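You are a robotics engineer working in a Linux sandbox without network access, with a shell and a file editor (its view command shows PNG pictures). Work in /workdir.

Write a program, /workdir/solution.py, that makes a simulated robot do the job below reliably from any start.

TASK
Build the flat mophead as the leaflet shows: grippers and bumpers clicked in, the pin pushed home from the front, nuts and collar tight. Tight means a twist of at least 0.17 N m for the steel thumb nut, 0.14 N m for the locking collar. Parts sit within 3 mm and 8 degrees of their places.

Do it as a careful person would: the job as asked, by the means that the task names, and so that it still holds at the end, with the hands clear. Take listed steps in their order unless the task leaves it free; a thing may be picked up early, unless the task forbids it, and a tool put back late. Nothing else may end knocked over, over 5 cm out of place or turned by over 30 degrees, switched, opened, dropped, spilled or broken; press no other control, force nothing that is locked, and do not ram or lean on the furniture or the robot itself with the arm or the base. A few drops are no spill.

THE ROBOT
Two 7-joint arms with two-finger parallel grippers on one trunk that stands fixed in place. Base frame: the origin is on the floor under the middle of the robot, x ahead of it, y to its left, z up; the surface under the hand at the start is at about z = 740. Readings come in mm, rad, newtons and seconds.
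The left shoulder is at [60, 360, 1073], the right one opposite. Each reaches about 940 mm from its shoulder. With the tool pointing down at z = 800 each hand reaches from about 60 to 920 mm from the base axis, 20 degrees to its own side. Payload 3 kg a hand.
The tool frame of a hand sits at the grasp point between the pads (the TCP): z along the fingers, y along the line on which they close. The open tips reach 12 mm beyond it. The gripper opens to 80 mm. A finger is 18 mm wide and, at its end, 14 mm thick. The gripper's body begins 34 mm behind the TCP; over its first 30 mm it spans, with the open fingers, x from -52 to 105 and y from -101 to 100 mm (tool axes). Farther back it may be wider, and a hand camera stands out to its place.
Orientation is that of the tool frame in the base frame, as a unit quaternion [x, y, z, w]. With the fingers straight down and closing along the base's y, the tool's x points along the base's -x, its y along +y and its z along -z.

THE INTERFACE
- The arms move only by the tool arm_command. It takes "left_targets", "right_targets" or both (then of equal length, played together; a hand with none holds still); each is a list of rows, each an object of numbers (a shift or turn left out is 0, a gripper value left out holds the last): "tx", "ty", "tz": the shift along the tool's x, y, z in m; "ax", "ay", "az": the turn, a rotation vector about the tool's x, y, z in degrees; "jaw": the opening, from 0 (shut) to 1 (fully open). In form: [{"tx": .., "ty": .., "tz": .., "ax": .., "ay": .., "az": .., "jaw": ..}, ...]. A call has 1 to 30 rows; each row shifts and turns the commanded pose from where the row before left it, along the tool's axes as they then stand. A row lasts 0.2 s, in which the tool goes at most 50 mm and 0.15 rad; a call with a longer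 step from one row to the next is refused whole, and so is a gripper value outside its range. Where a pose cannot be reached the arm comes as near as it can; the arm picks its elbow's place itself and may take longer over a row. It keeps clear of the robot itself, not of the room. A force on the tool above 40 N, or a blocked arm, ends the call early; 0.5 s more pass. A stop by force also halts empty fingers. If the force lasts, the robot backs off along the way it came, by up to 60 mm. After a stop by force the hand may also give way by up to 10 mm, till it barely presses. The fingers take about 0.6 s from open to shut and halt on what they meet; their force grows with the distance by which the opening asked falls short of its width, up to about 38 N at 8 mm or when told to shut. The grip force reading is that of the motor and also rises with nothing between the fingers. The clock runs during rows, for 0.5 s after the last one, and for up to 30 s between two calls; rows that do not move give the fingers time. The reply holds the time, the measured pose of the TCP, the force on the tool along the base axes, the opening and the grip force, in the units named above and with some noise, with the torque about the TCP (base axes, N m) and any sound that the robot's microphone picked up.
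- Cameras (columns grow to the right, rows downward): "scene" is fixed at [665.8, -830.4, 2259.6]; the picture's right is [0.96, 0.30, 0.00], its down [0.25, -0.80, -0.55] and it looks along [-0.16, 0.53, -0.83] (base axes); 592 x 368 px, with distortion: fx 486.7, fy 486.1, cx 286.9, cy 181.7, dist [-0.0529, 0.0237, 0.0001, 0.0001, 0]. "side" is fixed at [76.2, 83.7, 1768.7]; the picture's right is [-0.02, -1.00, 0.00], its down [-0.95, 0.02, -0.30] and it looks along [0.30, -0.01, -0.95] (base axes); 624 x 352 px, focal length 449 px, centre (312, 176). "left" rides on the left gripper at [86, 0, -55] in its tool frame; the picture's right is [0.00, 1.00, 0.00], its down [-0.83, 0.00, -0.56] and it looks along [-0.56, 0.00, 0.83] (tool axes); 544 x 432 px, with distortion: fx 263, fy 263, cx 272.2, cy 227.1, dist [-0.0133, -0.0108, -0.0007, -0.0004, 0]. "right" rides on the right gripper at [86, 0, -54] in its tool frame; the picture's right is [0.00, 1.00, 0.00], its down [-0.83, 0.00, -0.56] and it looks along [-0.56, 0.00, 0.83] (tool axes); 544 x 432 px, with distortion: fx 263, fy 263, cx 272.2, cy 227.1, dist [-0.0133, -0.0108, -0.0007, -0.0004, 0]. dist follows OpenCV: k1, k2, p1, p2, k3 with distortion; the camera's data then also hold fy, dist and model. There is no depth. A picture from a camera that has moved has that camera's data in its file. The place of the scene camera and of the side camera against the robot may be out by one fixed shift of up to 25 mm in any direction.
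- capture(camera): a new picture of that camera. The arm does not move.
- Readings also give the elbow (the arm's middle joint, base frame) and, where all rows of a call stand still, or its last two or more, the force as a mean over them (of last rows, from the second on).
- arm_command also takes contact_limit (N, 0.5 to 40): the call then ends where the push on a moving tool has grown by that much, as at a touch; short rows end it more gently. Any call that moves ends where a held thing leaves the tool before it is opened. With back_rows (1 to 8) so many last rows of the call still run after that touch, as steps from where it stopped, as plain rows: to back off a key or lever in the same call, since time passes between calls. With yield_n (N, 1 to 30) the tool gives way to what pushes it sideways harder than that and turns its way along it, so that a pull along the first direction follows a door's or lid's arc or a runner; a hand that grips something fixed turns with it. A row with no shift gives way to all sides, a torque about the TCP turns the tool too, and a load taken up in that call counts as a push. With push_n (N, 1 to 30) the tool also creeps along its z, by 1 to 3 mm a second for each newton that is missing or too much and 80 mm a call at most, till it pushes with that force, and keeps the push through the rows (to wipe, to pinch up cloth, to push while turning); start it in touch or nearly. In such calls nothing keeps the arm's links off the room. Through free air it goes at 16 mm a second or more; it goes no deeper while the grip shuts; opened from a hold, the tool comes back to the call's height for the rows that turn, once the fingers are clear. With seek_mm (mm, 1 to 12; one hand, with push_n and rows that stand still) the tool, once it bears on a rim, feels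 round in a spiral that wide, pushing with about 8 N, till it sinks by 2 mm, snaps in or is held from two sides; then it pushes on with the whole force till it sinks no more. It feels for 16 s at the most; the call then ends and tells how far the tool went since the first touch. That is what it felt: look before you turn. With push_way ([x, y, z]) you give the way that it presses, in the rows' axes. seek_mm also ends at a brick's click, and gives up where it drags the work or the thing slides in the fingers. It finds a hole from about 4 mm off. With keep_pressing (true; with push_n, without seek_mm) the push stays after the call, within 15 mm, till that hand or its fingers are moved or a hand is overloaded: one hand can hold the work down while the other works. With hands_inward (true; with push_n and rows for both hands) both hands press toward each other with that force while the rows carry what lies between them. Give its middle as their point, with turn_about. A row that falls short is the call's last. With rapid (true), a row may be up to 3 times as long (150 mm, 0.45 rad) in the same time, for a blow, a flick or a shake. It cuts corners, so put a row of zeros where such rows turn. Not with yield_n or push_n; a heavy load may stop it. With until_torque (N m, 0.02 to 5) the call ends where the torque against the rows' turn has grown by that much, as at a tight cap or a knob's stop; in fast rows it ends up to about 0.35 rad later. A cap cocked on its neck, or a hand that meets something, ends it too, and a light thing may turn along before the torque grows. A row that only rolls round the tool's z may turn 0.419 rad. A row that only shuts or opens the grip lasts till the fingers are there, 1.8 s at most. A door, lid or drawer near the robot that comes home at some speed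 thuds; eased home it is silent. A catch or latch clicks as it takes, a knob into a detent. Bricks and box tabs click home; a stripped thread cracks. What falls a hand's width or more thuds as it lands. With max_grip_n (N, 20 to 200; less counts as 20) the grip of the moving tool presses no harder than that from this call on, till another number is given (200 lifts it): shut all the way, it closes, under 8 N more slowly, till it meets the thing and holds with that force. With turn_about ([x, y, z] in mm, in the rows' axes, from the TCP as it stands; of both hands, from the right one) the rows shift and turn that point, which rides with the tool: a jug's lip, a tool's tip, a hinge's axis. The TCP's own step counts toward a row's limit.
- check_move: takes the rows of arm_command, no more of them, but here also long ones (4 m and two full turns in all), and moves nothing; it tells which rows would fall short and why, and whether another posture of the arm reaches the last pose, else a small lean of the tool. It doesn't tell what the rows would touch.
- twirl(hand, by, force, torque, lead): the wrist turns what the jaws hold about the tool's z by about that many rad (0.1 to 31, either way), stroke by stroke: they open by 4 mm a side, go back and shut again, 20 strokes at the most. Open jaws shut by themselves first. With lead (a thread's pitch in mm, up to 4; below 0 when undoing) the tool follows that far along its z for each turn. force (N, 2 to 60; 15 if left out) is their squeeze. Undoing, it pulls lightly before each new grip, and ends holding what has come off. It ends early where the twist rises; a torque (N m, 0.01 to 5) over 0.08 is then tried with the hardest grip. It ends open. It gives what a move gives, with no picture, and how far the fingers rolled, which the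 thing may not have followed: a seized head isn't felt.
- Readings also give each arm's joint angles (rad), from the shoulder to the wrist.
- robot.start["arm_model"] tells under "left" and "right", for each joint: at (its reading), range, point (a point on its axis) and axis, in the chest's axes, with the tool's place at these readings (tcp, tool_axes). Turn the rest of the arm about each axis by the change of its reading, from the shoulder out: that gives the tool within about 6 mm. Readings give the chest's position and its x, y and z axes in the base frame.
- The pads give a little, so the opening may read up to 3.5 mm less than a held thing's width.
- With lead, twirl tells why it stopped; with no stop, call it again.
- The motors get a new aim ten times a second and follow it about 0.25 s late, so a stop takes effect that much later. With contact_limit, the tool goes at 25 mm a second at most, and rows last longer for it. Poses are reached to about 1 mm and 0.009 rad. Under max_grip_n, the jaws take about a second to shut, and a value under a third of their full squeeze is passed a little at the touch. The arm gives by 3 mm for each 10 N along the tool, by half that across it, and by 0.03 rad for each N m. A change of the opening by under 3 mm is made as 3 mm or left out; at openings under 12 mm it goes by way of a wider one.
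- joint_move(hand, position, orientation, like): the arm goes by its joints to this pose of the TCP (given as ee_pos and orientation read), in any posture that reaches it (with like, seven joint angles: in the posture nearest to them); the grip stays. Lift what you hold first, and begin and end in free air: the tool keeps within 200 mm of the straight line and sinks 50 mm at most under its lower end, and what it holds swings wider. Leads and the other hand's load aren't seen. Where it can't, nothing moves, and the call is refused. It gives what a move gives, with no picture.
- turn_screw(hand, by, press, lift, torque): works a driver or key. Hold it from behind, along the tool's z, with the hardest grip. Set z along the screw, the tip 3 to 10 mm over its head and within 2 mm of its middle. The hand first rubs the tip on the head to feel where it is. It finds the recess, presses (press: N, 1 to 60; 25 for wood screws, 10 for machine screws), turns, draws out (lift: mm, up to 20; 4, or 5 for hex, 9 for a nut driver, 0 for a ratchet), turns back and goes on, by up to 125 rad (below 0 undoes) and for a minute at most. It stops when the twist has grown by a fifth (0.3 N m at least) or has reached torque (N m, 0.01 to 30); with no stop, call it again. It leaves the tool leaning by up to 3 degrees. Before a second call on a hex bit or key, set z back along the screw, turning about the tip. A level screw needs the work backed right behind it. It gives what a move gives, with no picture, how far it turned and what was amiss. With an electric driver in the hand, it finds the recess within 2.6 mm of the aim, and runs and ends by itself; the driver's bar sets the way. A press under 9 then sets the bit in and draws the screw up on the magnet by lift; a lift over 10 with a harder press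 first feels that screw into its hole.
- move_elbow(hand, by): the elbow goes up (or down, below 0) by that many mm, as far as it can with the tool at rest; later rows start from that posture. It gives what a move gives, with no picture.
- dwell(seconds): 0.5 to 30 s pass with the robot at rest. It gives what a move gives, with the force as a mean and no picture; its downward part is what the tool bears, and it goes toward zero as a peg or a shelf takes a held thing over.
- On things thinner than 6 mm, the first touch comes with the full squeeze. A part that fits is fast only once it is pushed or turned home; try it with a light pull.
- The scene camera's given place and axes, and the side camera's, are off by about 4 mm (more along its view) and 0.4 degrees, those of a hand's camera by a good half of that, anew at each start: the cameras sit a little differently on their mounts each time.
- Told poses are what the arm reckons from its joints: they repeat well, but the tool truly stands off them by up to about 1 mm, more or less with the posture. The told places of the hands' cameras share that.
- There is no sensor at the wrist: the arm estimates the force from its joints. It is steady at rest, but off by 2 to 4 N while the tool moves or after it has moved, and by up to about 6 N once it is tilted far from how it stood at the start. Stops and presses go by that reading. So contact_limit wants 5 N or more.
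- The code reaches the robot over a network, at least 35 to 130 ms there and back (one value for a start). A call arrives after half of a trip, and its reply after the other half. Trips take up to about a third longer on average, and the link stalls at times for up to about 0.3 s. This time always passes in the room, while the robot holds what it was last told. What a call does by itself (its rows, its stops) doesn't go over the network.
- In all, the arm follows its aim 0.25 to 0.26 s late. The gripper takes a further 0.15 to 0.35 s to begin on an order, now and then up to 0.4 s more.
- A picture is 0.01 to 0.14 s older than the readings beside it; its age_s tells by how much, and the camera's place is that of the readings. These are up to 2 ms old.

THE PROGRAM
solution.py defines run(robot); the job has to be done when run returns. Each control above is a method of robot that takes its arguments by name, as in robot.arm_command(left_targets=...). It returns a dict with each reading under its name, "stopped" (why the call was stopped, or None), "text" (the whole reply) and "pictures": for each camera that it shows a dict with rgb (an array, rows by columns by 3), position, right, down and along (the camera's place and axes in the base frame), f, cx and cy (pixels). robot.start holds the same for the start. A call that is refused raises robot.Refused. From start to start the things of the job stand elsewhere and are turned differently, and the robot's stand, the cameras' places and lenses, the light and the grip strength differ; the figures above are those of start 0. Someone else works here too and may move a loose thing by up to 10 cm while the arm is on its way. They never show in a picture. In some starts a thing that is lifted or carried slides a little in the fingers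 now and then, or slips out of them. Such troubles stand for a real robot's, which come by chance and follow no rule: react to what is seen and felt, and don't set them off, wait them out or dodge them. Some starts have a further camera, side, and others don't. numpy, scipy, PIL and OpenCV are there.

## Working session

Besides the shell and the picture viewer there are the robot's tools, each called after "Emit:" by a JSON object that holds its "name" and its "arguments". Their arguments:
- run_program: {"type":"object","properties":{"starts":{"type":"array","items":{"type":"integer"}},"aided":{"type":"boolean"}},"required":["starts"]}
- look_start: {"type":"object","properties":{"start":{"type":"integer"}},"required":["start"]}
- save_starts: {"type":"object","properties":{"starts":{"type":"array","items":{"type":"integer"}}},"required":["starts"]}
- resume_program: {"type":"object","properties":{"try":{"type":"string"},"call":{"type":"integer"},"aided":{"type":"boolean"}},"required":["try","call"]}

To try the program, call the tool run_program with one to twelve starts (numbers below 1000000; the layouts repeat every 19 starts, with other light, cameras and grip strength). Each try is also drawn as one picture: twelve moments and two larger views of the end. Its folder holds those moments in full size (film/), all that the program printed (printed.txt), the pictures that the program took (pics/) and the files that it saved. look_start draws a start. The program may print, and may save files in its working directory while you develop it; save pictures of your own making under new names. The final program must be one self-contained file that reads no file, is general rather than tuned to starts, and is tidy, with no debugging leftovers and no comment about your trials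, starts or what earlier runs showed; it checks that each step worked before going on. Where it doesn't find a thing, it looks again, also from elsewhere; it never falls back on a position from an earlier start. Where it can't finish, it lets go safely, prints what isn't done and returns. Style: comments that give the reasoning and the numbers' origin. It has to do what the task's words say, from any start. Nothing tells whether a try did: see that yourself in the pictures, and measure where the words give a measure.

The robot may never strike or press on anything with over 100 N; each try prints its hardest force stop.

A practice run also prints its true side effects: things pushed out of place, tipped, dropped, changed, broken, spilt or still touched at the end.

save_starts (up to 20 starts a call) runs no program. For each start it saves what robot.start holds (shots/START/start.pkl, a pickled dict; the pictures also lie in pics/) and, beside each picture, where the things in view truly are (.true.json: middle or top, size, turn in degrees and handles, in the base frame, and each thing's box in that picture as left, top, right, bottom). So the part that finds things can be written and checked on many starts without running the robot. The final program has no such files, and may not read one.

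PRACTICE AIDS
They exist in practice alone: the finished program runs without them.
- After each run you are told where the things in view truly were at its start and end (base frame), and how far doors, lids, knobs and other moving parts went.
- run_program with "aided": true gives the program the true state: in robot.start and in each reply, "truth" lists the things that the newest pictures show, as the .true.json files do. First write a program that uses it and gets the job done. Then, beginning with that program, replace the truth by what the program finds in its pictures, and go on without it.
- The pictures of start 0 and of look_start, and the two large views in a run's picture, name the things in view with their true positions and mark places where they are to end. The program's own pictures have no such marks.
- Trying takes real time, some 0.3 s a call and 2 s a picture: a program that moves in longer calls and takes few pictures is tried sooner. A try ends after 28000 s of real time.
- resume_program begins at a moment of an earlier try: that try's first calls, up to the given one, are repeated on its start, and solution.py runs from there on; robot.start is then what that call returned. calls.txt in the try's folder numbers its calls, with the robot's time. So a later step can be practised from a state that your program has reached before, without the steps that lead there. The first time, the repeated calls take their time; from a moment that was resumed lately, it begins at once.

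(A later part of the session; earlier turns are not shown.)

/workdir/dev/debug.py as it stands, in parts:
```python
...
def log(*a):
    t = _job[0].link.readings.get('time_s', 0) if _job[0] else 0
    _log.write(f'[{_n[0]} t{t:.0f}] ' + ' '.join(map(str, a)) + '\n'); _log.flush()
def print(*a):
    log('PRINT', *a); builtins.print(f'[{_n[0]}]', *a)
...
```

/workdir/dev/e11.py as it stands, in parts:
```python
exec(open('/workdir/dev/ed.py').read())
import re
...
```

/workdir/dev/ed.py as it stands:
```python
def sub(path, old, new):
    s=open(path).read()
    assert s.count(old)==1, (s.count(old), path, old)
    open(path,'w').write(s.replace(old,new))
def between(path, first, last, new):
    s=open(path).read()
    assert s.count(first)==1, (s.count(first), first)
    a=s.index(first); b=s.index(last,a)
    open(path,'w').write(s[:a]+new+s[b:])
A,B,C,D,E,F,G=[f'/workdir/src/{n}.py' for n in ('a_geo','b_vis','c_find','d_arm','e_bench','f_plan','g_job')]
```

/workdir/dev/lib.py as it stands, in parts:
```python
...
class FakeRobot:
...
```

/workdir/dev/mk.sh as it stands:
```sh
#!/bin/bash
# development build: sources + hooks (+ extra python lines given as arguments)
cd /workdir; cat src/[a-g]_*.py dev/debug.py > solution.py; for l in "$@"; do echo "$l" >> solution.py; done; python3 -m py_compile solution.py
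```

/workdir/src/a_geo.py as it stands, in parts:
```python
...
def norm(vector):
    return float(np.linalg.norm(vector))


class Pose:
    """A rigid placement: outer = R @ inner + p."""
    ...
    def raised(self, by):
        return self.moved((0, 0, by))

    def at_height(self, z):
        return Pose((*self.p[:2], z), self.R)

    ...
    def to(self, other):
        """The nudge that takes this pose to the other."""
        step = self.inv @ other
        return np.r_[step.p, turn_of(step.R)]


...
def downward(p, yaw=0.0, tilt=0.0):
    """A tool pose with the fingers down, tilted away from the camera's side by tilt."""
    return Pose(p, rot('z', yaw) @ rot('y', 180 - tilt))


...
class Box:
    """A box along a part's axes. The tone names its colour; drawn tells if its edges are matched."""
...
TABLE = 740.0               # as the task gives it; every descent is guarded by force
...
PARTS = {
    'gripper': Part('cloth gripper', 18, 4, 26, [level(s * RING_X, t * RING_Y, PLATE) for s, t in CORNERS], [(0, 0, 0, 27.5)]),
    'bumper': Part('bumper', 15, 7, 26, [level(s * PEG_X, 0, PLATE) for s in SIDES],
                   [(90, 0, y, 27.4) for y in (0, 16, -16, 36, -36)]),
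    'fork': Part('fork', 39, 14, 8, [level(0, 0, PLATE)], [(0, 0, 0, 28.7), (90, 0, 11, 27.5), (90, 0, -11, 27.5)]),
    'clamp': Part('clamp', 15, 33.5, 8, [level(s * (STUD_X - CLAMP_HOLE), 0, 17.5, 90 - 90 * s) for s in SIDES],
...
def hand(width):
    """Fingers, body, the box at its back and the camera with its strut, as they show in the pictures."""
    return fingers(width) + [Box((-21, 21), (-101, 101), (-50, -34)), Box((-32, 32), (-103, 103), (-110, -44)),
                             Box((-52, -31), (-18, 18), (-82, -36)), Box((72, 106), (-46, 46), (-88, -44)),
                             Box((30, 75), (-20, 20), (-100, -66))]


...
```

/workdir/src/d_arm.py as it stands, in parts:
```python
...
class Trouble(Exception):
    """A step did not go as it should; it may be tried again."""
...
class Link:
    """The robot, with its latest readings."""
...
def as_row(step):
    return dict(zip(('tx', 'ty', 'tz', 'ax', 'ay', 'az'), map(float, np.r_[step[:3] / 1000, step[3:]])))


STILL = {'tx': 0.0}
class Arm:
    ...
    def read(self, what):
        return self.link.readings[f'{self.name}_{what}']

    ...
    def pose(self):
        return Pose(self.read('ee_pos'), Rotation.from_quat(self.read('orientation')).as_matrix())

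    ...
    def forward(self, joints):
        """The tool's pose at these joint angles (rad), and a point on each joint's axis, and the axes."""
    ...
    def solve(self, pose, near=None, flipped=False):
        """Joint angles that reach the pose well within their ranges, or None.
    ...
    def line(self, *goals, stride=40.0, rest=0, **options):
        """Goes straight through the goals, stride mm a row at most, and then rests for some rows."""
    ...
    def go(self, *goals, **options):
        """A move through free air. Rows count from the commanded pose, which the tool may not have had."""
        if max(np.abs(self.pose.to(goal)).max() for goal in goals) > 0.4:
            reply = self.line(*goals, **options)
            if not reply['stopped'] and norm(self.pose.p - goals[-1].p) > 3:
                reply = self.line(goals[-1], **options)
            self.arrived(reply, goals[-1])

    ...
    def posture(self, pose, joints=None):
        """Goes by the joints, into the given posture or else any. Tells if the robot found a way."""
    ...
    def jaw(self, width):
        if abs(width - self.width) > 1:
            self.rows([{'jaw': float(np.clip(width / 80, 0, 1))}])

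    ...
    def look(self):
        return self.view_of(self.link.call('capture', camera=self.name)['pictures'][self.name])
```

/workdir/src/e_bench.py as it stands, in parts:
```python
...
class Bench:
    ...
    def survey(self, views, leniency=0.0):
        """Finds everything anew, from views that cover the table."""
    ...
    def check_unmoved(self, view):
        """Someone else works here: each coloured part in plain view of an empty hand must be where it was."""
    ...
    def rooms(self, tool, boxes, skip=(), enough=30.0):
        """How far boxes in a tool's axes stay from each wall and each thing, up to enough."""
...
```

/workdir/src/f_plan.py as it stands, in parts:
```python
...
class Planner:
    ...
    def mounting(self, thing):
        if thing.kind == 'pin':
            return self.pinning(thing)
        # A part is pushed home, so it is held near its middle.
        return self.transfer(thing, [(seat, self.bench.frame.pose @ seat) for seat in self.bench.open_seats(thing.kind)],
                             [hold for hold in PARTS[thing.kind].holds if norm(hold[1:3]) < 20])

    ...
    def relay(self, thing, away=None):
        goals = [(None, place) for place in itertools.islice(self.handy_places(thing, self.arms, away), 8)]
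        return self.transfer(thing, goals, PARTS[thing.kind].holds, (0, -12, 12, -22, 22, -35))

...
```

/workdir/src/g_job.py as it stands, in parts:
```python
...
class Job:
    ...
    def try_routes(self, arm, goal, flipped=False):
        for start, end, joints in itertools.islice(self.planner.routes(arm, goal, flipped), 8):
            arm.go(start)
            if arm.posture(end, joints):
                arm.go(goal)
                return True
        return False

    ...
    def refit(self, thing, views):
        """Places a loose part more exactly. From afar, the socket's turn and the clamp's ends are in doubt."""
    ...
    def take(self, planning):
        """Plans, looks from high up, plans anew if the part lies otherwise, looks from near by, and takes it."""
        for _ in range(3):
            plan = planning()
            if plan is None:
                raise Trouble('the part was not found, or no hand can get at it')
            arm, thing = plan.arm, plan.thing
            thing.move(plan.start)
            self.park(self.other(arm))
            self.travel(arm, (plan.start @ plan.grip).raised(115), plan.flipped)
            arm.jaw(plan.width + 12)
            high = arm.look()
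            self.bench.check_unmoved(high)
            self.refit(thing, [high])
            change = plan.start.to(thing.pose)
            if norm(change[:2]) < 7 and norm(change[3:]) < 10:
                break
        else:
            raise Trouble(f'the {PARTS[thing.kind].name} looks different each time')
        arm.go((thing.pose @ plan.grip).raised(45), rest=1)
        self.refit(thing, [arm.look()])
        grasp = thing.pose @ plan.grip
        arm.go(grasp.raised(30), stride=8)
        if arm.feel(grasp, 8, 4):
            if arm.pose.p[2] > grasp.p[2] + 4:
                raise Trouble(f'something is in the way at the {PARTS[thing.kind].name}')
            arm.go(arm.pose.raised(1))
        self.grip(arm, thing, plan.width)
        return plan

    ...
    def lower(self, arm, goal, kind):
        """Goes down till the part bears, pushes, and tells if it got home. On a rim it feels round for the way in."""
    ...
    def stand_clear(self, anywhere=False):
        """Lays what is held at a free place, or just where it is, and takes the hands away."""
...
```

```bash
cd /workdir && grep -n "^\[20[345] " runs/043_start156/log.txt | cut -c1-420; grep "PLAN bumper" runs/043_start156/log.txt | cut -c1-300; sed -n '203,206p' runs/043_start156/calls.txt | cut -c1-300; ls runs/043_start156/film; cd dev; cat > z4.py <<'EOF'
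exec(open('/workdir/dev/lib.py').read())
link=Link(FakeRobot(4)); arm=Arm(link,'right')
g=downward((630.2,-153.7,909.9),-179.8,12)
for t in (12,-12):
  g=downward((630.2,-153.7,909.9),-179.8,t)
  j=arm.solve(g); print(t,j, arm.limits.T)
  if j is None: continue
  for z in (860,826,770):
    j=arm.solve(g.at_height(z),j); print(z,j,arm.forward(j)[1][[3,5]].round().tolist())
EOF
python3 z4.py
```

```text
271:[203 t268]   try_routes<travel<mount R J  (630.2, -153.7, 909.9; yaw -179.8, lean 12.2) F[-0.4  0.   0.7] Mz-0.02 w26.6 g44.1 
272:[204 t269]   try_routes<travel<mount R 3  (636.1, -153.6, 826.0; yaw -179.4, lean 11.2) F[ 6.4  0.7 13.1] Mz0.31 w26.6 g43.7 
273:[205 t270]   try_routes<travel<mount R 1  (636.3, -153.9, 825.5; yaw -179.9, lean 10.8) F[16.  -0.3 22.4] Mz0.35 w26.6 g43.8 
274:[205 t270] PRINT Trouble in fitting bumper 2: the right hand was held up: out of reach.
275:[205 t270] STEP fitting bumper 2
[163 t218] PLAN bumper ('bumper', np.float64(8.3), 'left', 'grasp', (712.0, 326.1, 755.0; yaw 33.1, lean 0.0), 'w', 27.4, 'seat', (-176.0, 0.0, 10.0; yaw -0.0, lean 0.0), 'tool', (609.7, 198.1, 765.0; yaw 0.5, lean 0.0))
[188 t248] PLAN bumper ('bumper', np.float64(35.3), 'right', 'grasp', (708.3, -235.0, 756.6; yaw 21.4, lean 12.0), 'w', 27.4, 'seat', (176.0, 0.0, 10.0; yaw -0.0, lean 0.0), 'tool', (630.0, -153.5, 766.6; yaw -179.4, lean 12.0))
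[233 t309] PLAN bumper ('bumper', np.float64(10.3), 'right', 'grasp', (691.5, -219.9, 755.0; yaw -60.6, lean 0.0), 'w', 27.4, 'seat', None, 'tool', (712.5, -269.0, 755.0; yaw 90.0, lean 0.0))
[252 t346] PLAN bumper ('bumper', np.float64(59.5), 'right', 'grasp', (712.3, -302.6, 757.5; yaw -90.0, lean 22.0), 'w', 27.4, 'seat', (176.0, 0.0, 10.0; yaw -0.0, lean 0.0), 'tool', (615.5, -157.9, 767.5; yaw -1.9, lean 22.0))
203 267.7 s joint_move
204 268.9 s arm_command
205 269.6 s arm_command
206 271.2 s arm_command
00_0s.png
01_52s.png
02_86s.png
03_147s.png
04_204s.png
05_283s.png
06_400s.png
07_550s.png
08_735s.png
09_914s.png
10_1067s.png
11_1246s.png
12 [ 0.33  0.47  0.    1.81  0.08  1.06 -2.86] [[-2.86 -1.73 -2.86  0.1  -2.86 -0.58 -3.65]
 [ 2.86  1.73  2.86  3.04  2.86  3.12  2.08]]
860 [ 0.33  0.55  0.    1.83  0.08  0.97 -2.87] [[283.0, -284.0, 1300.0], [590.0, -178.0, 1080.0]]
826 [ 0.33  0.61  0.    1.82  0.08  0.91 -2.87] [[295.0, -279.0, 1285.0], [590.0, -177.0, 1046.0]]
770 [ 0.33  0.72  0.01  1.8   0.09  0.82 -2.88] [[317.0, -272.0, 1255.0], [590.0, -177.0, 990.0]]
-12 [ 0.35  0.32  0.    2.15 -0.16  0.47 -2.66] [[-2.86 -1.73 -2.86  0.1  -2.86 -0.58 -3.65]
 [ 2.86  1.73  2.86  3.04  2.86  3.12  2.08]]
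860 [ 0.36  0.43 -0.01  2.15 -0.18  0.37 -2.64] [[253.0, -289.0, 1327.0], [512.0, -197.0, 1046.0]]
826 [ 0.37  0.5  -0.03  2.14 -0.19  0.31 -2.62] [[270.0, -281.0, 1310.0], [513.0, -198.0, 1013.0]]
770 [ 0.38  0.64 -0.05  2.1  -0.21  0.21 -2.6 ] [[298.0, -268.0, 1278.0], [514.0, -200.0, 957.0]]
```

```bash
cd /workdir && cat > dev/e12.py <<'EOF'
exec(open('/workdir/dev/ed.py').read())
sub(G,"""            if arm.posture(end, joints):
                arm.go(goal)
""","""            if arm.posture(end, joints):
                # A load may have swivelled on the way, and hang lower.
                arm.go(goal, contact_limit=12)
""")
between(G,"""            high = arm.look()
""","""        grasp = thing.pose @ plan.grip
""","""            high = arm.look()
            self.bench.check_unmoved(high)
            self.refit(thing, [high])
            if is_near(thing.pose, plan.start):
                arm.go((thing.pose @ plan.grip).raised(45), rest=1)
                self.refit(thing, [arm.look()])
            if is_near(thing.pose, plan.start):
                break
        else:
            raise Trouble(f'the {PARTS[thing.kind].name} looks different each time')
""")
sub(G,'''        """Plans, looks from high up, plans anew if the part lies otherwise, looks from near by, and takes it."""
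        for _ in range(3):
''','''        """Plans, looks from high up and from near by, plans anew if the part lies otherwise, and takes it."""
        def is_near(pose, planned):
            return norm(planned.to(pose)[:3]) < 8 and norm(planned.to(pose)[3:]) < 12

        for _ in range(4):
''')
EOF
python3 dev/e12.py; cat > dev/x_drop.py <<'EOF'

def _drop(job, thing, rng):
    P = job.planner
    plan = job.take(lambda: P.relay(thing) if thing.kind == 'pin' else P.mounting(thing))
    arm, kind = plan.arm, thing.kind
    seat = PARTS[kind].seats[rng.integers(len(PARTS[kind].seats))]
    goal = (job.bench.frame.pose @ seat).p + (0, 0, PARTS[kind].entry + 45 + PARTS[kind].height)
    if kind == 'collar': goal[2] -= 60
    if kind == 'pin': goal[2] = 830
    start = arm.pose.at_height(max(arm.pose.p[2], TABLE + 65))
    for extra in (0, 30, 60, 100):
        a, b = start.raised(extra), Pose(goal + (0, 0, extra * 0.5), start.R)
        if arm.side * b.p[1] < -100: b.p[1] = -100 * arm.side
        way = [Pose(a.p + (b.p - a.p) * s, a.R) for s in np.linspace(0, 1, 12)]
        boxes = hand(arm.width) + [Box((-45, 45), (-20, 20), (0, PARTS[kind].height + 3))]
        if min(job.bench.rooms(w, boxes).min() for w in way) > 5: break
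    arm.go(a)
    n = max(3, int(norm(b.p - a.p) / 32)); k = int(rng.uniform(0.3, 1.05) * n)
    rows = [as_row(a.to(Pose(a.p + (b.p - a.p) / n, a.R))) for _ in range(n)] + [dict(STILL) for _ in range(3)]
    rows[max(0, k - 2)]['jaw'] = (arm.width + 4) / 80
    arm.load = None
    arm.rows(rows)
    log('DROP', kind, 'row', k, 'of', n, 'from', a, 'to', b)
    arm.line(arm.pose.raised(60))

def run(robot):
    job = Job(robot); job.stand_clear()
    rng = np.random.default_rng(int(abs(robot.start['pictures']['left']['rgb'].astype(int).sum()) % 100000))
    for r in range(7):
        try:
            job.survey()
        except Trouble as t:
            print('survey', t); break
        if r == 6: break
        kinds = [k for k in rng.permutation(['gripper', 'bumper', 'fork', 'clamp', 'nut', 'pin', 'collar']) if any(t.kind == k for t in job.bench.loose)][:4]
        for kind in kinds:
            things = [t for t in job.bench.loose if t.kind == kind]
            try:
                _drop(job, things[rng.integers(len(things))], rng)
            except Trouble as t:
                log('T', kind, t)
                for arm in job.arms:
                    arm.load = None; arm.jaw(arm.width + 8); arm.line(arm.pose.raised(60))
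EOF
dev/mk.sh "$(cat dev/x_drop.py)"
```

```text
(no output)
```

Emit:
{"name": "run_program", "arguments": {"starts": [19,21,23,25,27,29,31,33], "aided": true}}

```text
start 19: the program ran to its end; ended at 651 s after 424 calls; force stops 0; side effects: none; picture: runs/044_start19/film.png
truly, at the start (base frame, mm): bare mop frame middle [452.0, 61.0, 766.0], turned -91.0 degrees; saddle clamp middle [314.0, 389.0, 748.0], turned 39.0 degrees; saddle clamp middle [305.0, 249.0, 748.0], turned 17.0 degrees; swivel fork middle [318.0, 138.0, 762.0], turned -41.0 degrees; pole socket middle [361.0, -133.0, 788.0], turned 131.0 degrees; pivot pin middle [331.0, -73.0, 747.0], turned 109.0 degrees; cloth gripper middle [394.0, 444.0, 747.0], turned 74.0 degrees; cloth gripper middle [376.0, 315.0, 747.0], turned 101.0 degrees; cloth gripper middle [312.0, 329.0, 747.0], turned -178.0 degrees; cloth gripper middle [458.0, 347.0, 747.0], turned 117.0 degrees; end bumper middle [553.0, 333.0, 748.0], turned 123.0 degrees; steel thumb nut middle [402.0, -190.0, 747.0], turned 62.0 degrees; end bumper middle [586.0, -251.0, 748.0], turned -95.0 degrees; steel thumb nut middle [468.0, -308.0, 747.0], turned -82.0 degrees; locking collar middle [545.0, -37.0, 751.0], turned 72.0 degrees; leaflet middle [743.0, 25.0, 873.0], turned -90.0 degrees
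truly, at the end (base frame, mm): bare mop frame middle [452.0, 61.0, 766.0], turned -91.0 degrees; saddle clamp middle [372.0, 230.0, 754.0], turned -3.0 degrees; saddle clamp middle [393.0, 128.0, 755.0], turned 39.0 degrees; swivel fork middle [385.0, 70.0, 765.0], turned -44.0 degrees; pole socket middle [361.0, -133.0, 788.0], turned 131.0 degrees; pivot pin middle [366.0, 7.0, 747.0], turned 25.0 degrees; cloth gripper middle [398.0, 33.0, 752.0], turned -100.0 degrees; cloth gripper middle [398.0, 289.0, 747.0], turned 100.0 degrees; cloth gripper middle [312.0, 329.0, 747.0], turned -178.0 degrees; cloth gripper middle [479.0, 196.0, 762.0], turned 94.0 degrees; end bumper middle [524.0, 163.0, 760.0], turned 179.0 degrees; steel thumb nut middle [455.0, -35.0, 763.0], turned 129.0 degrees; end bumper middle [469.0, 61.0, 764.0], turned -8.0 degrees; steel thumb nut middle [366.0, 39.0, 749.0], turned -142.0 degrees; locking collar middle [509.0, 22.0, 757.0], turned 58.0 degrees; socket stand middle [470.0, -230.0, 751.0], turned -90.0 degrees

start 21: the program ran to its end; ended at 640 s after 450 calls; force stops 0; side effects: none; picture: runs/044_start21/film.png
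truly, at the start (base frame, mm): bare mop frame middle [550.0, 40.0, 766.0], turned -95.0 degrees; saddle clamp middle [657.0, 34.0, 748.0], turned 179.0 degrees; saddle clamp middle [439.0, 187.0, 748.0], turned -173.0 degrees; swivel fork middle [732.0, 433.0, 762.0], turned 161.0 degrees; pole socket middle [504.0, -379.0, 788.0], turned 18.0 degrees; pivot pin middle [429.0, -13.0, 748.0], turned 40.0 degrees; cloth gripper middle [602.0, 413.0, 747.0], turned 100.0 degrees; cloth gripper middle [468.0, 366.0, 747.0], turned 102.0 degrees; cloth gripper middle [449.0, 312.0, 747.0], turned 65.0 degrees; cloth gripper middle [532.0, 368.0, 747.0], turned 83.0 degrees; end bumper middle [680.0, 299.0, 748.0], turned 93.0 degrees; steel thumb nut middle [478.0, -198.0, 747.0], turned 55.0 degrees; end bumper middle [679.0, -251.0, 748.0], turned -113.0 degrees; steel thumb nut middle [417.0, -291.0, 747.0], turned 124.0 degrees; locking collar middle [655.0, -75.0, 751.0], turned 88.0 degrees; socket stand middle [570.0, -230.0, 751.0], turned -90.0 degrees
truly, at the end (base frame, mm): bare mop frame middle [550.0, 40.0, 766.0], turned -95.0 degrees; saddle clamp middle [615.0, 43.0, 760.0], turned 175.0 degrees; saddle clamp middle [480.0, 106.0, 748.0], turned -93.0 degrees; swivel fork middle [634.0, 187.0, 767.0], turned 165.0 degrees; pole socket middle [504.0, -379.0, 788.0], turned 18.0 degrees; pivot pin middle [468.0, 57.0, 747.0], turned -101.0 degrees; cloth gripper middle [595.0, 327.0, 747.0], turned 99.0 degrees; cloth gripper middle [468.0, 366.0, 747.0], turned 102.0 degrees; cloth gripper middle [449.0, 312.0, 747.0], turned 65.0 degrees; cloth gripper middle [534.0, 330.0, 747.0], turned 83.0 degrees; end bumper middle [546.0, 12.0, 773.0],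 turned 68.0 degrees; steel thumb nut middle [534.0, -62.0, 757.0], turned -27.0 degrees; end bumper middle [608.0, -55.0, 755.0], turned -144.0 degrees; steel thumb nut middle [539.0, 48.0, 757.0], turned 124.0 degrees; locking collar middle [633.0, -22.0, 751.0], turned 98.0 degrees; socket stand middle [570.0, -230.0, 751.0], turned -90.0 degrees

start 23: the program ran to its end; ended at 723 s after 469 calls; force stops 0; side effects: none; picture: runs/044_start23/film.png
truly, at the start (base frame, mm): bare mop frame middle [610.0, 23.0, 766.0], turned -89.0 degrees; saddle clamp middle [456.0, 106.0, 748.0], turned 41.0 degrees; saddle clamp middle [482.0, -134.0, 748.0], turned 78.0 degrees; swivel fork middle [746.0, 56.0, 762.0], turned -29.0 degrees; pole socket middle [583.0, -206.0, 788.0], turned 163.0 degrees; pivot pin middle [478.0, -54.0, 747.0], turned 78.0 degrees; cloth gripper middle [509.0, 205.0, 747.0], turned -133.0 degrees; cloth gripper middle [545.0, 271.0, 747.0], turned 99.0 degrees; cloth gripper middle [627.0, 359.0, 747.0], turned -82.0 degrees; cloth gripper middle [605.0, 276.0, 747.0], turned 89.0 degrees; end bumper middle [712.0, 330.0, 748.0], turned -57.0 degrees; steel thumb nut middle [491.0, -210.0, 747.0], turned 117.0 degrees; end bumper middle [726.0, -226.0, 748.0], turned -69.0 degrees; steel thumb nut middle [443.0, -264.0, 747.0], turned -156.0 degrees; locking collar middle [750.0, -105.0, 751.0], turned -65.0 degrees; socket stand middle [620.0, -280.0, 751.0], turned -90.0 degrees
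truly, at the end (base frame, mm): bare mop frame middle [610.0, 23.0, 766.0], turned -89.0 degrees; saddle clamp middle [547.0, 79.0, 748.0], turned 96.0 degrees; saddle clamp middle [623.0, 27.0, 758.0], turned 40.0 degrees; swivel fork middle [697.0, 77.0, 754.0], turned -26.0 degrees; pole socket middle [583.0, -206.0, 788.0], turned 163.0 degrees; pivot pin middle [537.0, 6.0, 746.0], turned -134.0 degrees; cloth gripper middle [520.0, 45.0, 747.0], turned 150.0 degrees; cloth gripper middle [545.0, 271.0, 747.0], turned 99.0 degrees; cloth gripper middle [627.0, 359.0, 747.0], turned -82.0 degrees; cloth gripper middle [573.0, 82.0, 765.0], turned 119.0 degrees; end bumper middle [627.0, 240.0, 754.0], turned -53.0 degrees; steel thumb nut middle [551.0, -86.0, 753.0], turned 81.0 degrees; end bumper middle [612.0, 151.0, 763.0], turned -36.0 degrees; steel thumb nut middle [574.0, 13.0, 757.0], turned -158.0 degrees; locking collar middle [680.0, 11.0, 751.0], turned -57.0 degrees; socket stand middle [620.0, -280.0, 751.0], turned -90.0 degrees

start 25: the program ran to its end; ended at 662 s after 470 calls; force stops 0; side effects: none; picture: runs/044_start25/film.png
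truly, at the start (base frame, mm): bare mop frame middle [665.0, 126.0, 766.0], turned -81.0 degrees; saddle clamp middle [804.0, 206.0, 748.0], turned 10.0 degrees; saddle clamp middle [576.0, -192.0, 748.0], turned 36.0 degrees; swivel fork middle [531.0, 262.0, 762.0], turned 126.0 degrees; pole socket middle [693.0, -330.0, 788.0], turned -44.0 degrees; pivot pin middle [505.0, 60.0, 747.0], turned -117.0 degrees; cloth gripper middle [544.0, 473.0, 747.0], turned 74.0 degrees; cloth gripper middle [497.0, 387.0, 747.0], turned 54.0 degrees; cloth gripper middle [605.0, 435.0, 747.0], turned 110.0 degrees; cloth gripper middle [651.0, 370.0, 747.0], turned 105.0 degrees; end bumper middle [753.0, 404.0, 748.0], turned -100.0 degrees; steel thumb nut middle [527.0, -74.0, 747.0], turned 88.0 degrees; end bumper middle [784.0, -163.0, 748.0], turned 148.0 degrees; steel thumb nut middle [646.0, -260.0, 747.0], turned -142.0 degrees; locking collar middle [808.0, 90.0, 751.0], turned 113.0 degrees; pin rest middle [542.0, 110.0, 747.0], turned -90.0 degrees
truly, at the end (base frame, mm): bare mop frame middle [665.0, 126.0, 766.0], turned -81.0 degrees; saddle clamp middle [733.0, 79.0, 761.0], turned 11.0 degrees; saddle clamp middle [606.0, -94.0, 748.0], turned 35.0 degrees; swivel fork middle [587.0, 171.0, 767.0], turned 125.0 degrees; pole socket middle [693.0, -330.0, 788.0], turned -44.0 degrees; pivot pin middle [534.0, 56.0, 747.0], turned -64.0 degrees; cloth gripper middle [546.0, 257.0, 747.0], turned 146.0 degrees; cloth gripper middle [538.0, 142.0, 747.0], turned -68.0 degrees; cloth gripper middle [586.0, 73.0, 747.0], turned 127.0 degrees; cloth gripper middle [651.0, 370.0, 747.0], turned 105.0 degrees; end bumper middle [707.0, 118.0, 780.0],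 turned -93.0 degrees; steel thumb nut middle [633.0, 176.0, 763.0], turned 96.0 degrees; end bumper middle [678.0, 27.0, 762.0], turned 118.0 degrees; steel thumb nut middle [637.0, -67.0, 753.0], turned -81.0 degrees; locking collar middle [710.0, 113.0, 761.0], turned 116.0 degrees; pin rest middle [539.0, 106.0, 747.0], turned -90.0 degrees

start 27: the program ran to its end; ended at 651 s after 469 calls; force stops 0; side effects: none; picture: runs/044_start27/film.png
truly, at the start (base frame, mm): bare mop frame middle [615.0, 56.0, 766.0], turned -85.0 degrees; saddle clamp middle [488.0, 155.0, 748.0], turned -80.0 degrees; saddle clamp middle [755.0, 115.0, 748.0], turned -167.0 degrees; swivel fork middle [766.0, 222.0, 762.0], turned 116.0 degrees; pole socket middle [599.0, -389.0, 788.0], turned -129.0 degrees; pivot pin middle [499.0, 1.0, 747.0], turned 129.0 degrees; cloth gripper middle [535.0, 380.0, 747.0], turned 81.0 degrees; cloth gripper middle [473.0, 353.0, 747.0], turned 80.0 degrees; cloth gripper middle [739.0, 408.0, 747.0], turned -18.0 degrees; cloth gripper middle [568.0, 284.0, 747.0], turned 64.0 degrees; end bumper middle [758.0, 351.0, 748.0], turned -79.0 degrees; steel thumb nut middle [462.0, -204.0, 747.0], turned 55.0 degrees; end bumper middle [712.0, -253.0, 748.0], turned -104.0 degrees; steel thumb nut middle [542.0, -241.0, 747.0], turned -119.0 degrees; locking collar middle [747.0, 5.0, 751.0], turned 76.0 degrees; socket stand middle [620.0, -230.0, 751.0], turned -90.0 degrees
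truly, at the end (base frame, mm): bare mop frame middle [614.0, 56.0, 766.0], turned -85.0 degrees; saddle clamp middle [530.0, 42.0, 751.0], turned -119.0 degrees; saddle clamp middle [767.0, 72.0, 748.0], turned -40.0 degrees; swivel fork middle [651.0, 93.0, 772.0], turned 103.0 degrees; pole socket middle [599.0, -389.0, 788.0], turned -129.0 degrees; pivot pin middle [547.0, -7.0, 747.0], turned -99.0 degrees; cloth gripper middle [589.0, 294.0, 747.0], turned 38.0 degrees; cloth gripper middle [473.0, 353.0, 747.0], turned 80.0 degrees; cloth gripper middle [739.0, 408.0, 747.0], turned -18.0 degrees; cloth gripper middle [583.0, 59.0, 757.0], turned 64.0 degrees; end bumper middle [642.0, 330.0, 748.0], turned 102.0 degrees; steel thumb nut middle [588.0, -49.0, 757.0], turned 42.0 degrees; end bumper middle [680.0, -37.0, 756.0], turned 86.0 degrees; steel thumb nut middle [585.0, -97.0, 757.0], turned -122.0 degrees; locking collar middle [692.0, 36.0, 760.0], turned 76.0 degrees; socket stand middle [619.0, -230.0, 751.0], turned -89.0 degrees

start 29: the program ran to its end; ended at 647 s after 440 calls; force stops 0; side effects: none; picture: runs/044_start29/film.png
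truly, at the start (base frame, mm): bare mop frame middle [585.0, 36.0, 766.0], turned -90.0 degrees; saddle clamp middle [456.0, 208.0, 748.0], turned -14.0 degrees; saddle clamp middle [448.0, -125.0, 748.0], turned -107.0 degrees; swivel fork middle [459.0, 294.0, 762.0], turned -70.0 degrees; pole socket middle [708.0, 46.0, 788.0], turned 76.0 degrees; pivot pin middle [478.0, 1.0, 748.0], turned -167.0 degrees; cloth gripper middle [593.0, 389.0, 747.0], turned 94.0 degrees; cloth gripper middle [528.0, 275.0, 747.0], turned 96.0 degrees; cloth gripper middle [668.0, 213.0, 747.0], turned 73.0 degrees; cloth gripper middle [622.0, 289.0, 747.0], turned 91.0 degrees; end bumper middle [782.0, 256.0, 748.0], turned -68.0 degrees; steel thumb nut middle [456.0, -257.0, 747.0], turned 144.0 degrees; end bumper middle [739.0, -207.0, 748.0], turned -90.0 degrees; steel thumb nut middle [540.0, -242.0, 747.0], turned 33.0 degrees; locking collar middle [696.0, -83.0, 751.0], turned -51.0 degrees; leaflet middle [909.0, -72.0, 873.0], turned -87.0 degrees
truly, at the end (base frame, mm): bare mop frame middle [588.0, 36.0, 766.0], turned -90.0 degrees; saddle clamp middle [561.0, 104.0, 758.0], turned 94.0 degrees; saddle clamp middle [513.0, -35.0, 766.0], turned -57.0 degrees; swivel fork middle [517.0, 78.0, 767.0], turned -43.0 degrees; pole socket middle [708.0, 46.0, 788.0], turned 78.0 degrees; pivot pin middle [506.0, -73.0, 747.0], turned -79.0 degrees; cloth gripper middle [593.0, 389.0, 747.0], turned 94.0 degrees; cloth gripper middle [528.0, 275.0, 747.0], turned 96.0 degrees; cloth gripper middle [674.0, 48.0, 747.0], turned 16.0 degrees; cloth gripper middle [622.0, 289.0, 747.0], turned 91.0 degrees; end bumper middle [655.0, 16.0, 755.0], turned -100.0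 degrees; steel thumb nut middle [556.0, -17.0, 757.0], turned 148.0 degrees; end bumper middle [683.0, -182.0, 748.0], turned -90.0 degrees; steel thumb nut middle [530.0, 7.0, 747.0], turned 154.0 degrees; locking collar middle [668.0, -29.0, 751.0], turned -53.0 degrees; socket stand middle [620.0, -280.0, 751.0], turned -90.0 degrees

start 31: the program ran to its end; ended at 732 s after 478 calls; force stops 0; side effects: none; picture: runs/044_start31/film.png
truly, at the start (base frame, mm): bare mop frame middle [522.0, -10.0, 766.0], turned -91.0 degrees; saddle clamp middle [464.0, 411.0, 748.0], turned -77.0 degrees; saddle clamp middle [354.0, 135.0, 748.0], turned 90.0 degrees; swivel fork middle [414.0, 125.0, 762.0], turned -112.0 degrees; pole socket middle [334.0, -74.0, 788.0], turned -136.0 degrees; pivot pin middle [403.0, -10.0, 751.0], turned -88.0 degrees; cloth gripper middle [370.0, 208.0, 747.0], turned 110.0 degrees; cloth gripper middle [394.0, 276.0, 747.0], turned 51.0 degrees; cloth gripper middle [625.0, 252.0, 747.0], turned 82.0 degrees; cloth gripper middle [516.0, 325.0, 747.0], turned 96.0 degrees; end bumper middle [679.0, 327.0, 748.0], turned 3.0 degrees; steel thumb nut middle [336.0, -171.0, 747.0], turned 88.0 degrees; end bumper middle [697.0, -272.0, 748.0], turned -97.0 degrees; steel thumb nut middle [461.0, -345.0, 747.0], turned 22.0 degrees; locking collar middle [626.0, -65.0, 751.0], turned 104.0 degrees; socket stand middle [520.0, -280.0, 751.0], turned -90.0 degrees
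truly, at the end (base frame, mm): bare mop frame middle [522.0, -10.0, 766.0], turned -91.0 degrees; saddle clamp middle [487.0, 257.0, 748.0], turned -77.0 degrees; saddle clamp middle [418.0, 138.0, 748.0], turned 22.0 degrees; swivel fork middle [458.0, 59.0, 760.0], turned -101.0 degrees; pole socket middle [334.0, -74.0, 788.0], turned -136.0 degrees; pivot pin middle [491.0, -78.0, 757.0], turned -128.0 degrees; cloth gripper middle [463.0, 144.0, 747.0], turned 44.0 degrees; cloth gripper middle [392.0, 215.0, 747.0], turned 133.0 degrees; cloth gripper middle [540.0, 145.0, 765.0], turned 104.0 degrees; cloth gripper middle [499.0, 83.0, 757.0], turned 97.0 degrees; end bumper middle [550.0, 256.0, 754.0], turned -45.0 degrees; steel thumb nut middle [422.0, -27.0, 750.0], turned 75.0 degrees; end bumper middle [614.0, -48.0, 763.0], turned 44.0 degrees; steel thumb nut middle [516.0, -1.0, 757.0], turned 22.0 degrees; locking collar middle [575.0, -35.0, 758.0], turned 115.0 degrees; socket stand middle [520.0, -280.0, 751.0], turned -90.0 degrees

start 33: the program ran to its end; ended at 687 s after 461 calls; force stops 0; side effects: none; picture: runs/044_start33/film.png
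truly, at the start (base frame, mm): bare mop frame middle [653.0, 64.0, 766.0], turned -95.0 degrees; saddle clamp middle [788.0, 124.0, 748.0], turned 84.0 degrees; saddle clamp middle [802.0, -324.0, 748.0], turned -104.0 degrees; swivel fork middle [793.0, 206.0, 762.0], turned -145.0 degrees; pole socket middle [588.0, -181.0, 761.0], turned 93.0 degrees; pivot pin middle [543.0, -46.0, 751.0], turned -89.0 degrees; cloth gripper middle [548.0, 393.0, 747.0], turned 105.0 degrees; cloth gripper middle [542.0, 260.0, 747.0], turned 105.0 degrees; cloth gripper middle [701.0, 422.0, 747.0], turned 99.0 degrees; cloth gripper middle [621.0, 304.0, 747.0], turned 75.0 degrees; end bumper middle [807.0, 331.0, 748.0], turned -82.0 degrees; steel thumb nut middle [543.0, -184.0, 747.0], turned 113.0 degrees; end bumper middle [838.0, -216.0, 748.0], turned -90.0 degrees; steel thumb nut middle [630.0, -289.0, 747.0], turned 60.0 degrees; locking collar middle [801.0, -15.0, 751.0], turned -169.0 degrees; pin rest middle [543.0, -46.0, 747.0], turned -89.0 degrees
truly, at the end (base frame, mm): bare mop frame middle [653.0, 64.0, 766.0], turned -95.0 degrees; saddle clamp middle [798.0, 118.0, 754.0], turned 112.0 degrees; saddle clamp middle [650.0, -55.0, 761.0], turned -94.0 degrees; swivel fork middle [756.0, 155.0, 762.0], turned -131.0 degrees; pole socket middle [569.0, -223.0, 756.0], turned -90.0 degrees; pivot pin middle [603.0, 78.0, 753.0], turned 67.0 degrees; cloth gripper middle [595.0, 291.0, 747.0], turned -44.0 degrees; cloth gripper middle [624.0, 219.0, 757.0], turned 107.0 degrees; cloth gripper middle [718.0, -76.0, 747.0], turned -155.0 degrees; cloth gripper middle [626.0, 302.0, 747.0], turned 74.0 degrees; end bumper middle [690.0, 27.0, 763.0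], turned -90.0 degrees; steel thumb nut middle [623.0, -9.0, 757.0], turned 100.0 degrees; end bumper middle [737.0, -27.0, 748.0], turned -94.0 degrees; steel thumb nut middle [615.0, -85.0, 757.0], turned 141.0 degrees; locking collar middle [763.0, 19.0, 751.0], turned -37.0 degrees; socket stand middle [675.0, -196.0, 751.0], turned -77.0 degrees
```

```bash
cd /workdir && ls && ls dev keep | head -100 && wc -l src/*.py && cat dev/final.sh dev/mk.sh
```

```text
__pycache__
dev
exp
keep
pics
runs
shots
solution.py
src
start0
dev:
ba.py
base0.py
base1.py
build.sh
crop.py
debug.py
e1.py
e10.py
e11.py
e12.py
e2.py
e3.py
e4.py
e5.py
e6.py
e7.py
e8.py
e9.py
ed.py
f8.pkl
final.sh
fix8.pkl
lg.py
lib.py
mk.sh
mkfix.py
mont.py
plot.py
see.py
st.py
t1.py
t2.py
t3.py
t4.py
t5.py
t6.py
t7.py
t8.py
t9.py
truth.py
u1.py
u2.py
u3.py
u4.py
u5.py
u6.py
u7.py
u8.py
vis.py
w1.py
w2.py
w3.py
w4.py
w5.py
w6.py
w7.py
w8.py
x1.py
x_drop.py
y1.py
y2.py
y3.py
y4.py
y5.py
y6.py
y7.py
y8.py
y9.py
z1.py
z2.py
z3.py
z4.py

keep:
src_032
src_033
src_036
src_038
src_042
src_043
  319 src/a_geo.py
  227 src/b_vis.py
  197 src/c_find.py
  211 src/d_arm.py
  200 src/e_bench.py
  244 src/f_plan.py
  522 src/g_job.py
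 1920 total
#!/bin/bash
cd /workdir; cat src/[a-g]_*.py > solution.py; python3 -m py_compile solution.py
#!/bin/bash
# development build: sources + hooks (+ extra python lines given as arguments)
cd /workdir; cat src/[a-g]_*.py dev/debug.py > solution.py; for l in "$@"; do echo "$l" >> solution.py; done; python3 -m py_compile solution.py
```

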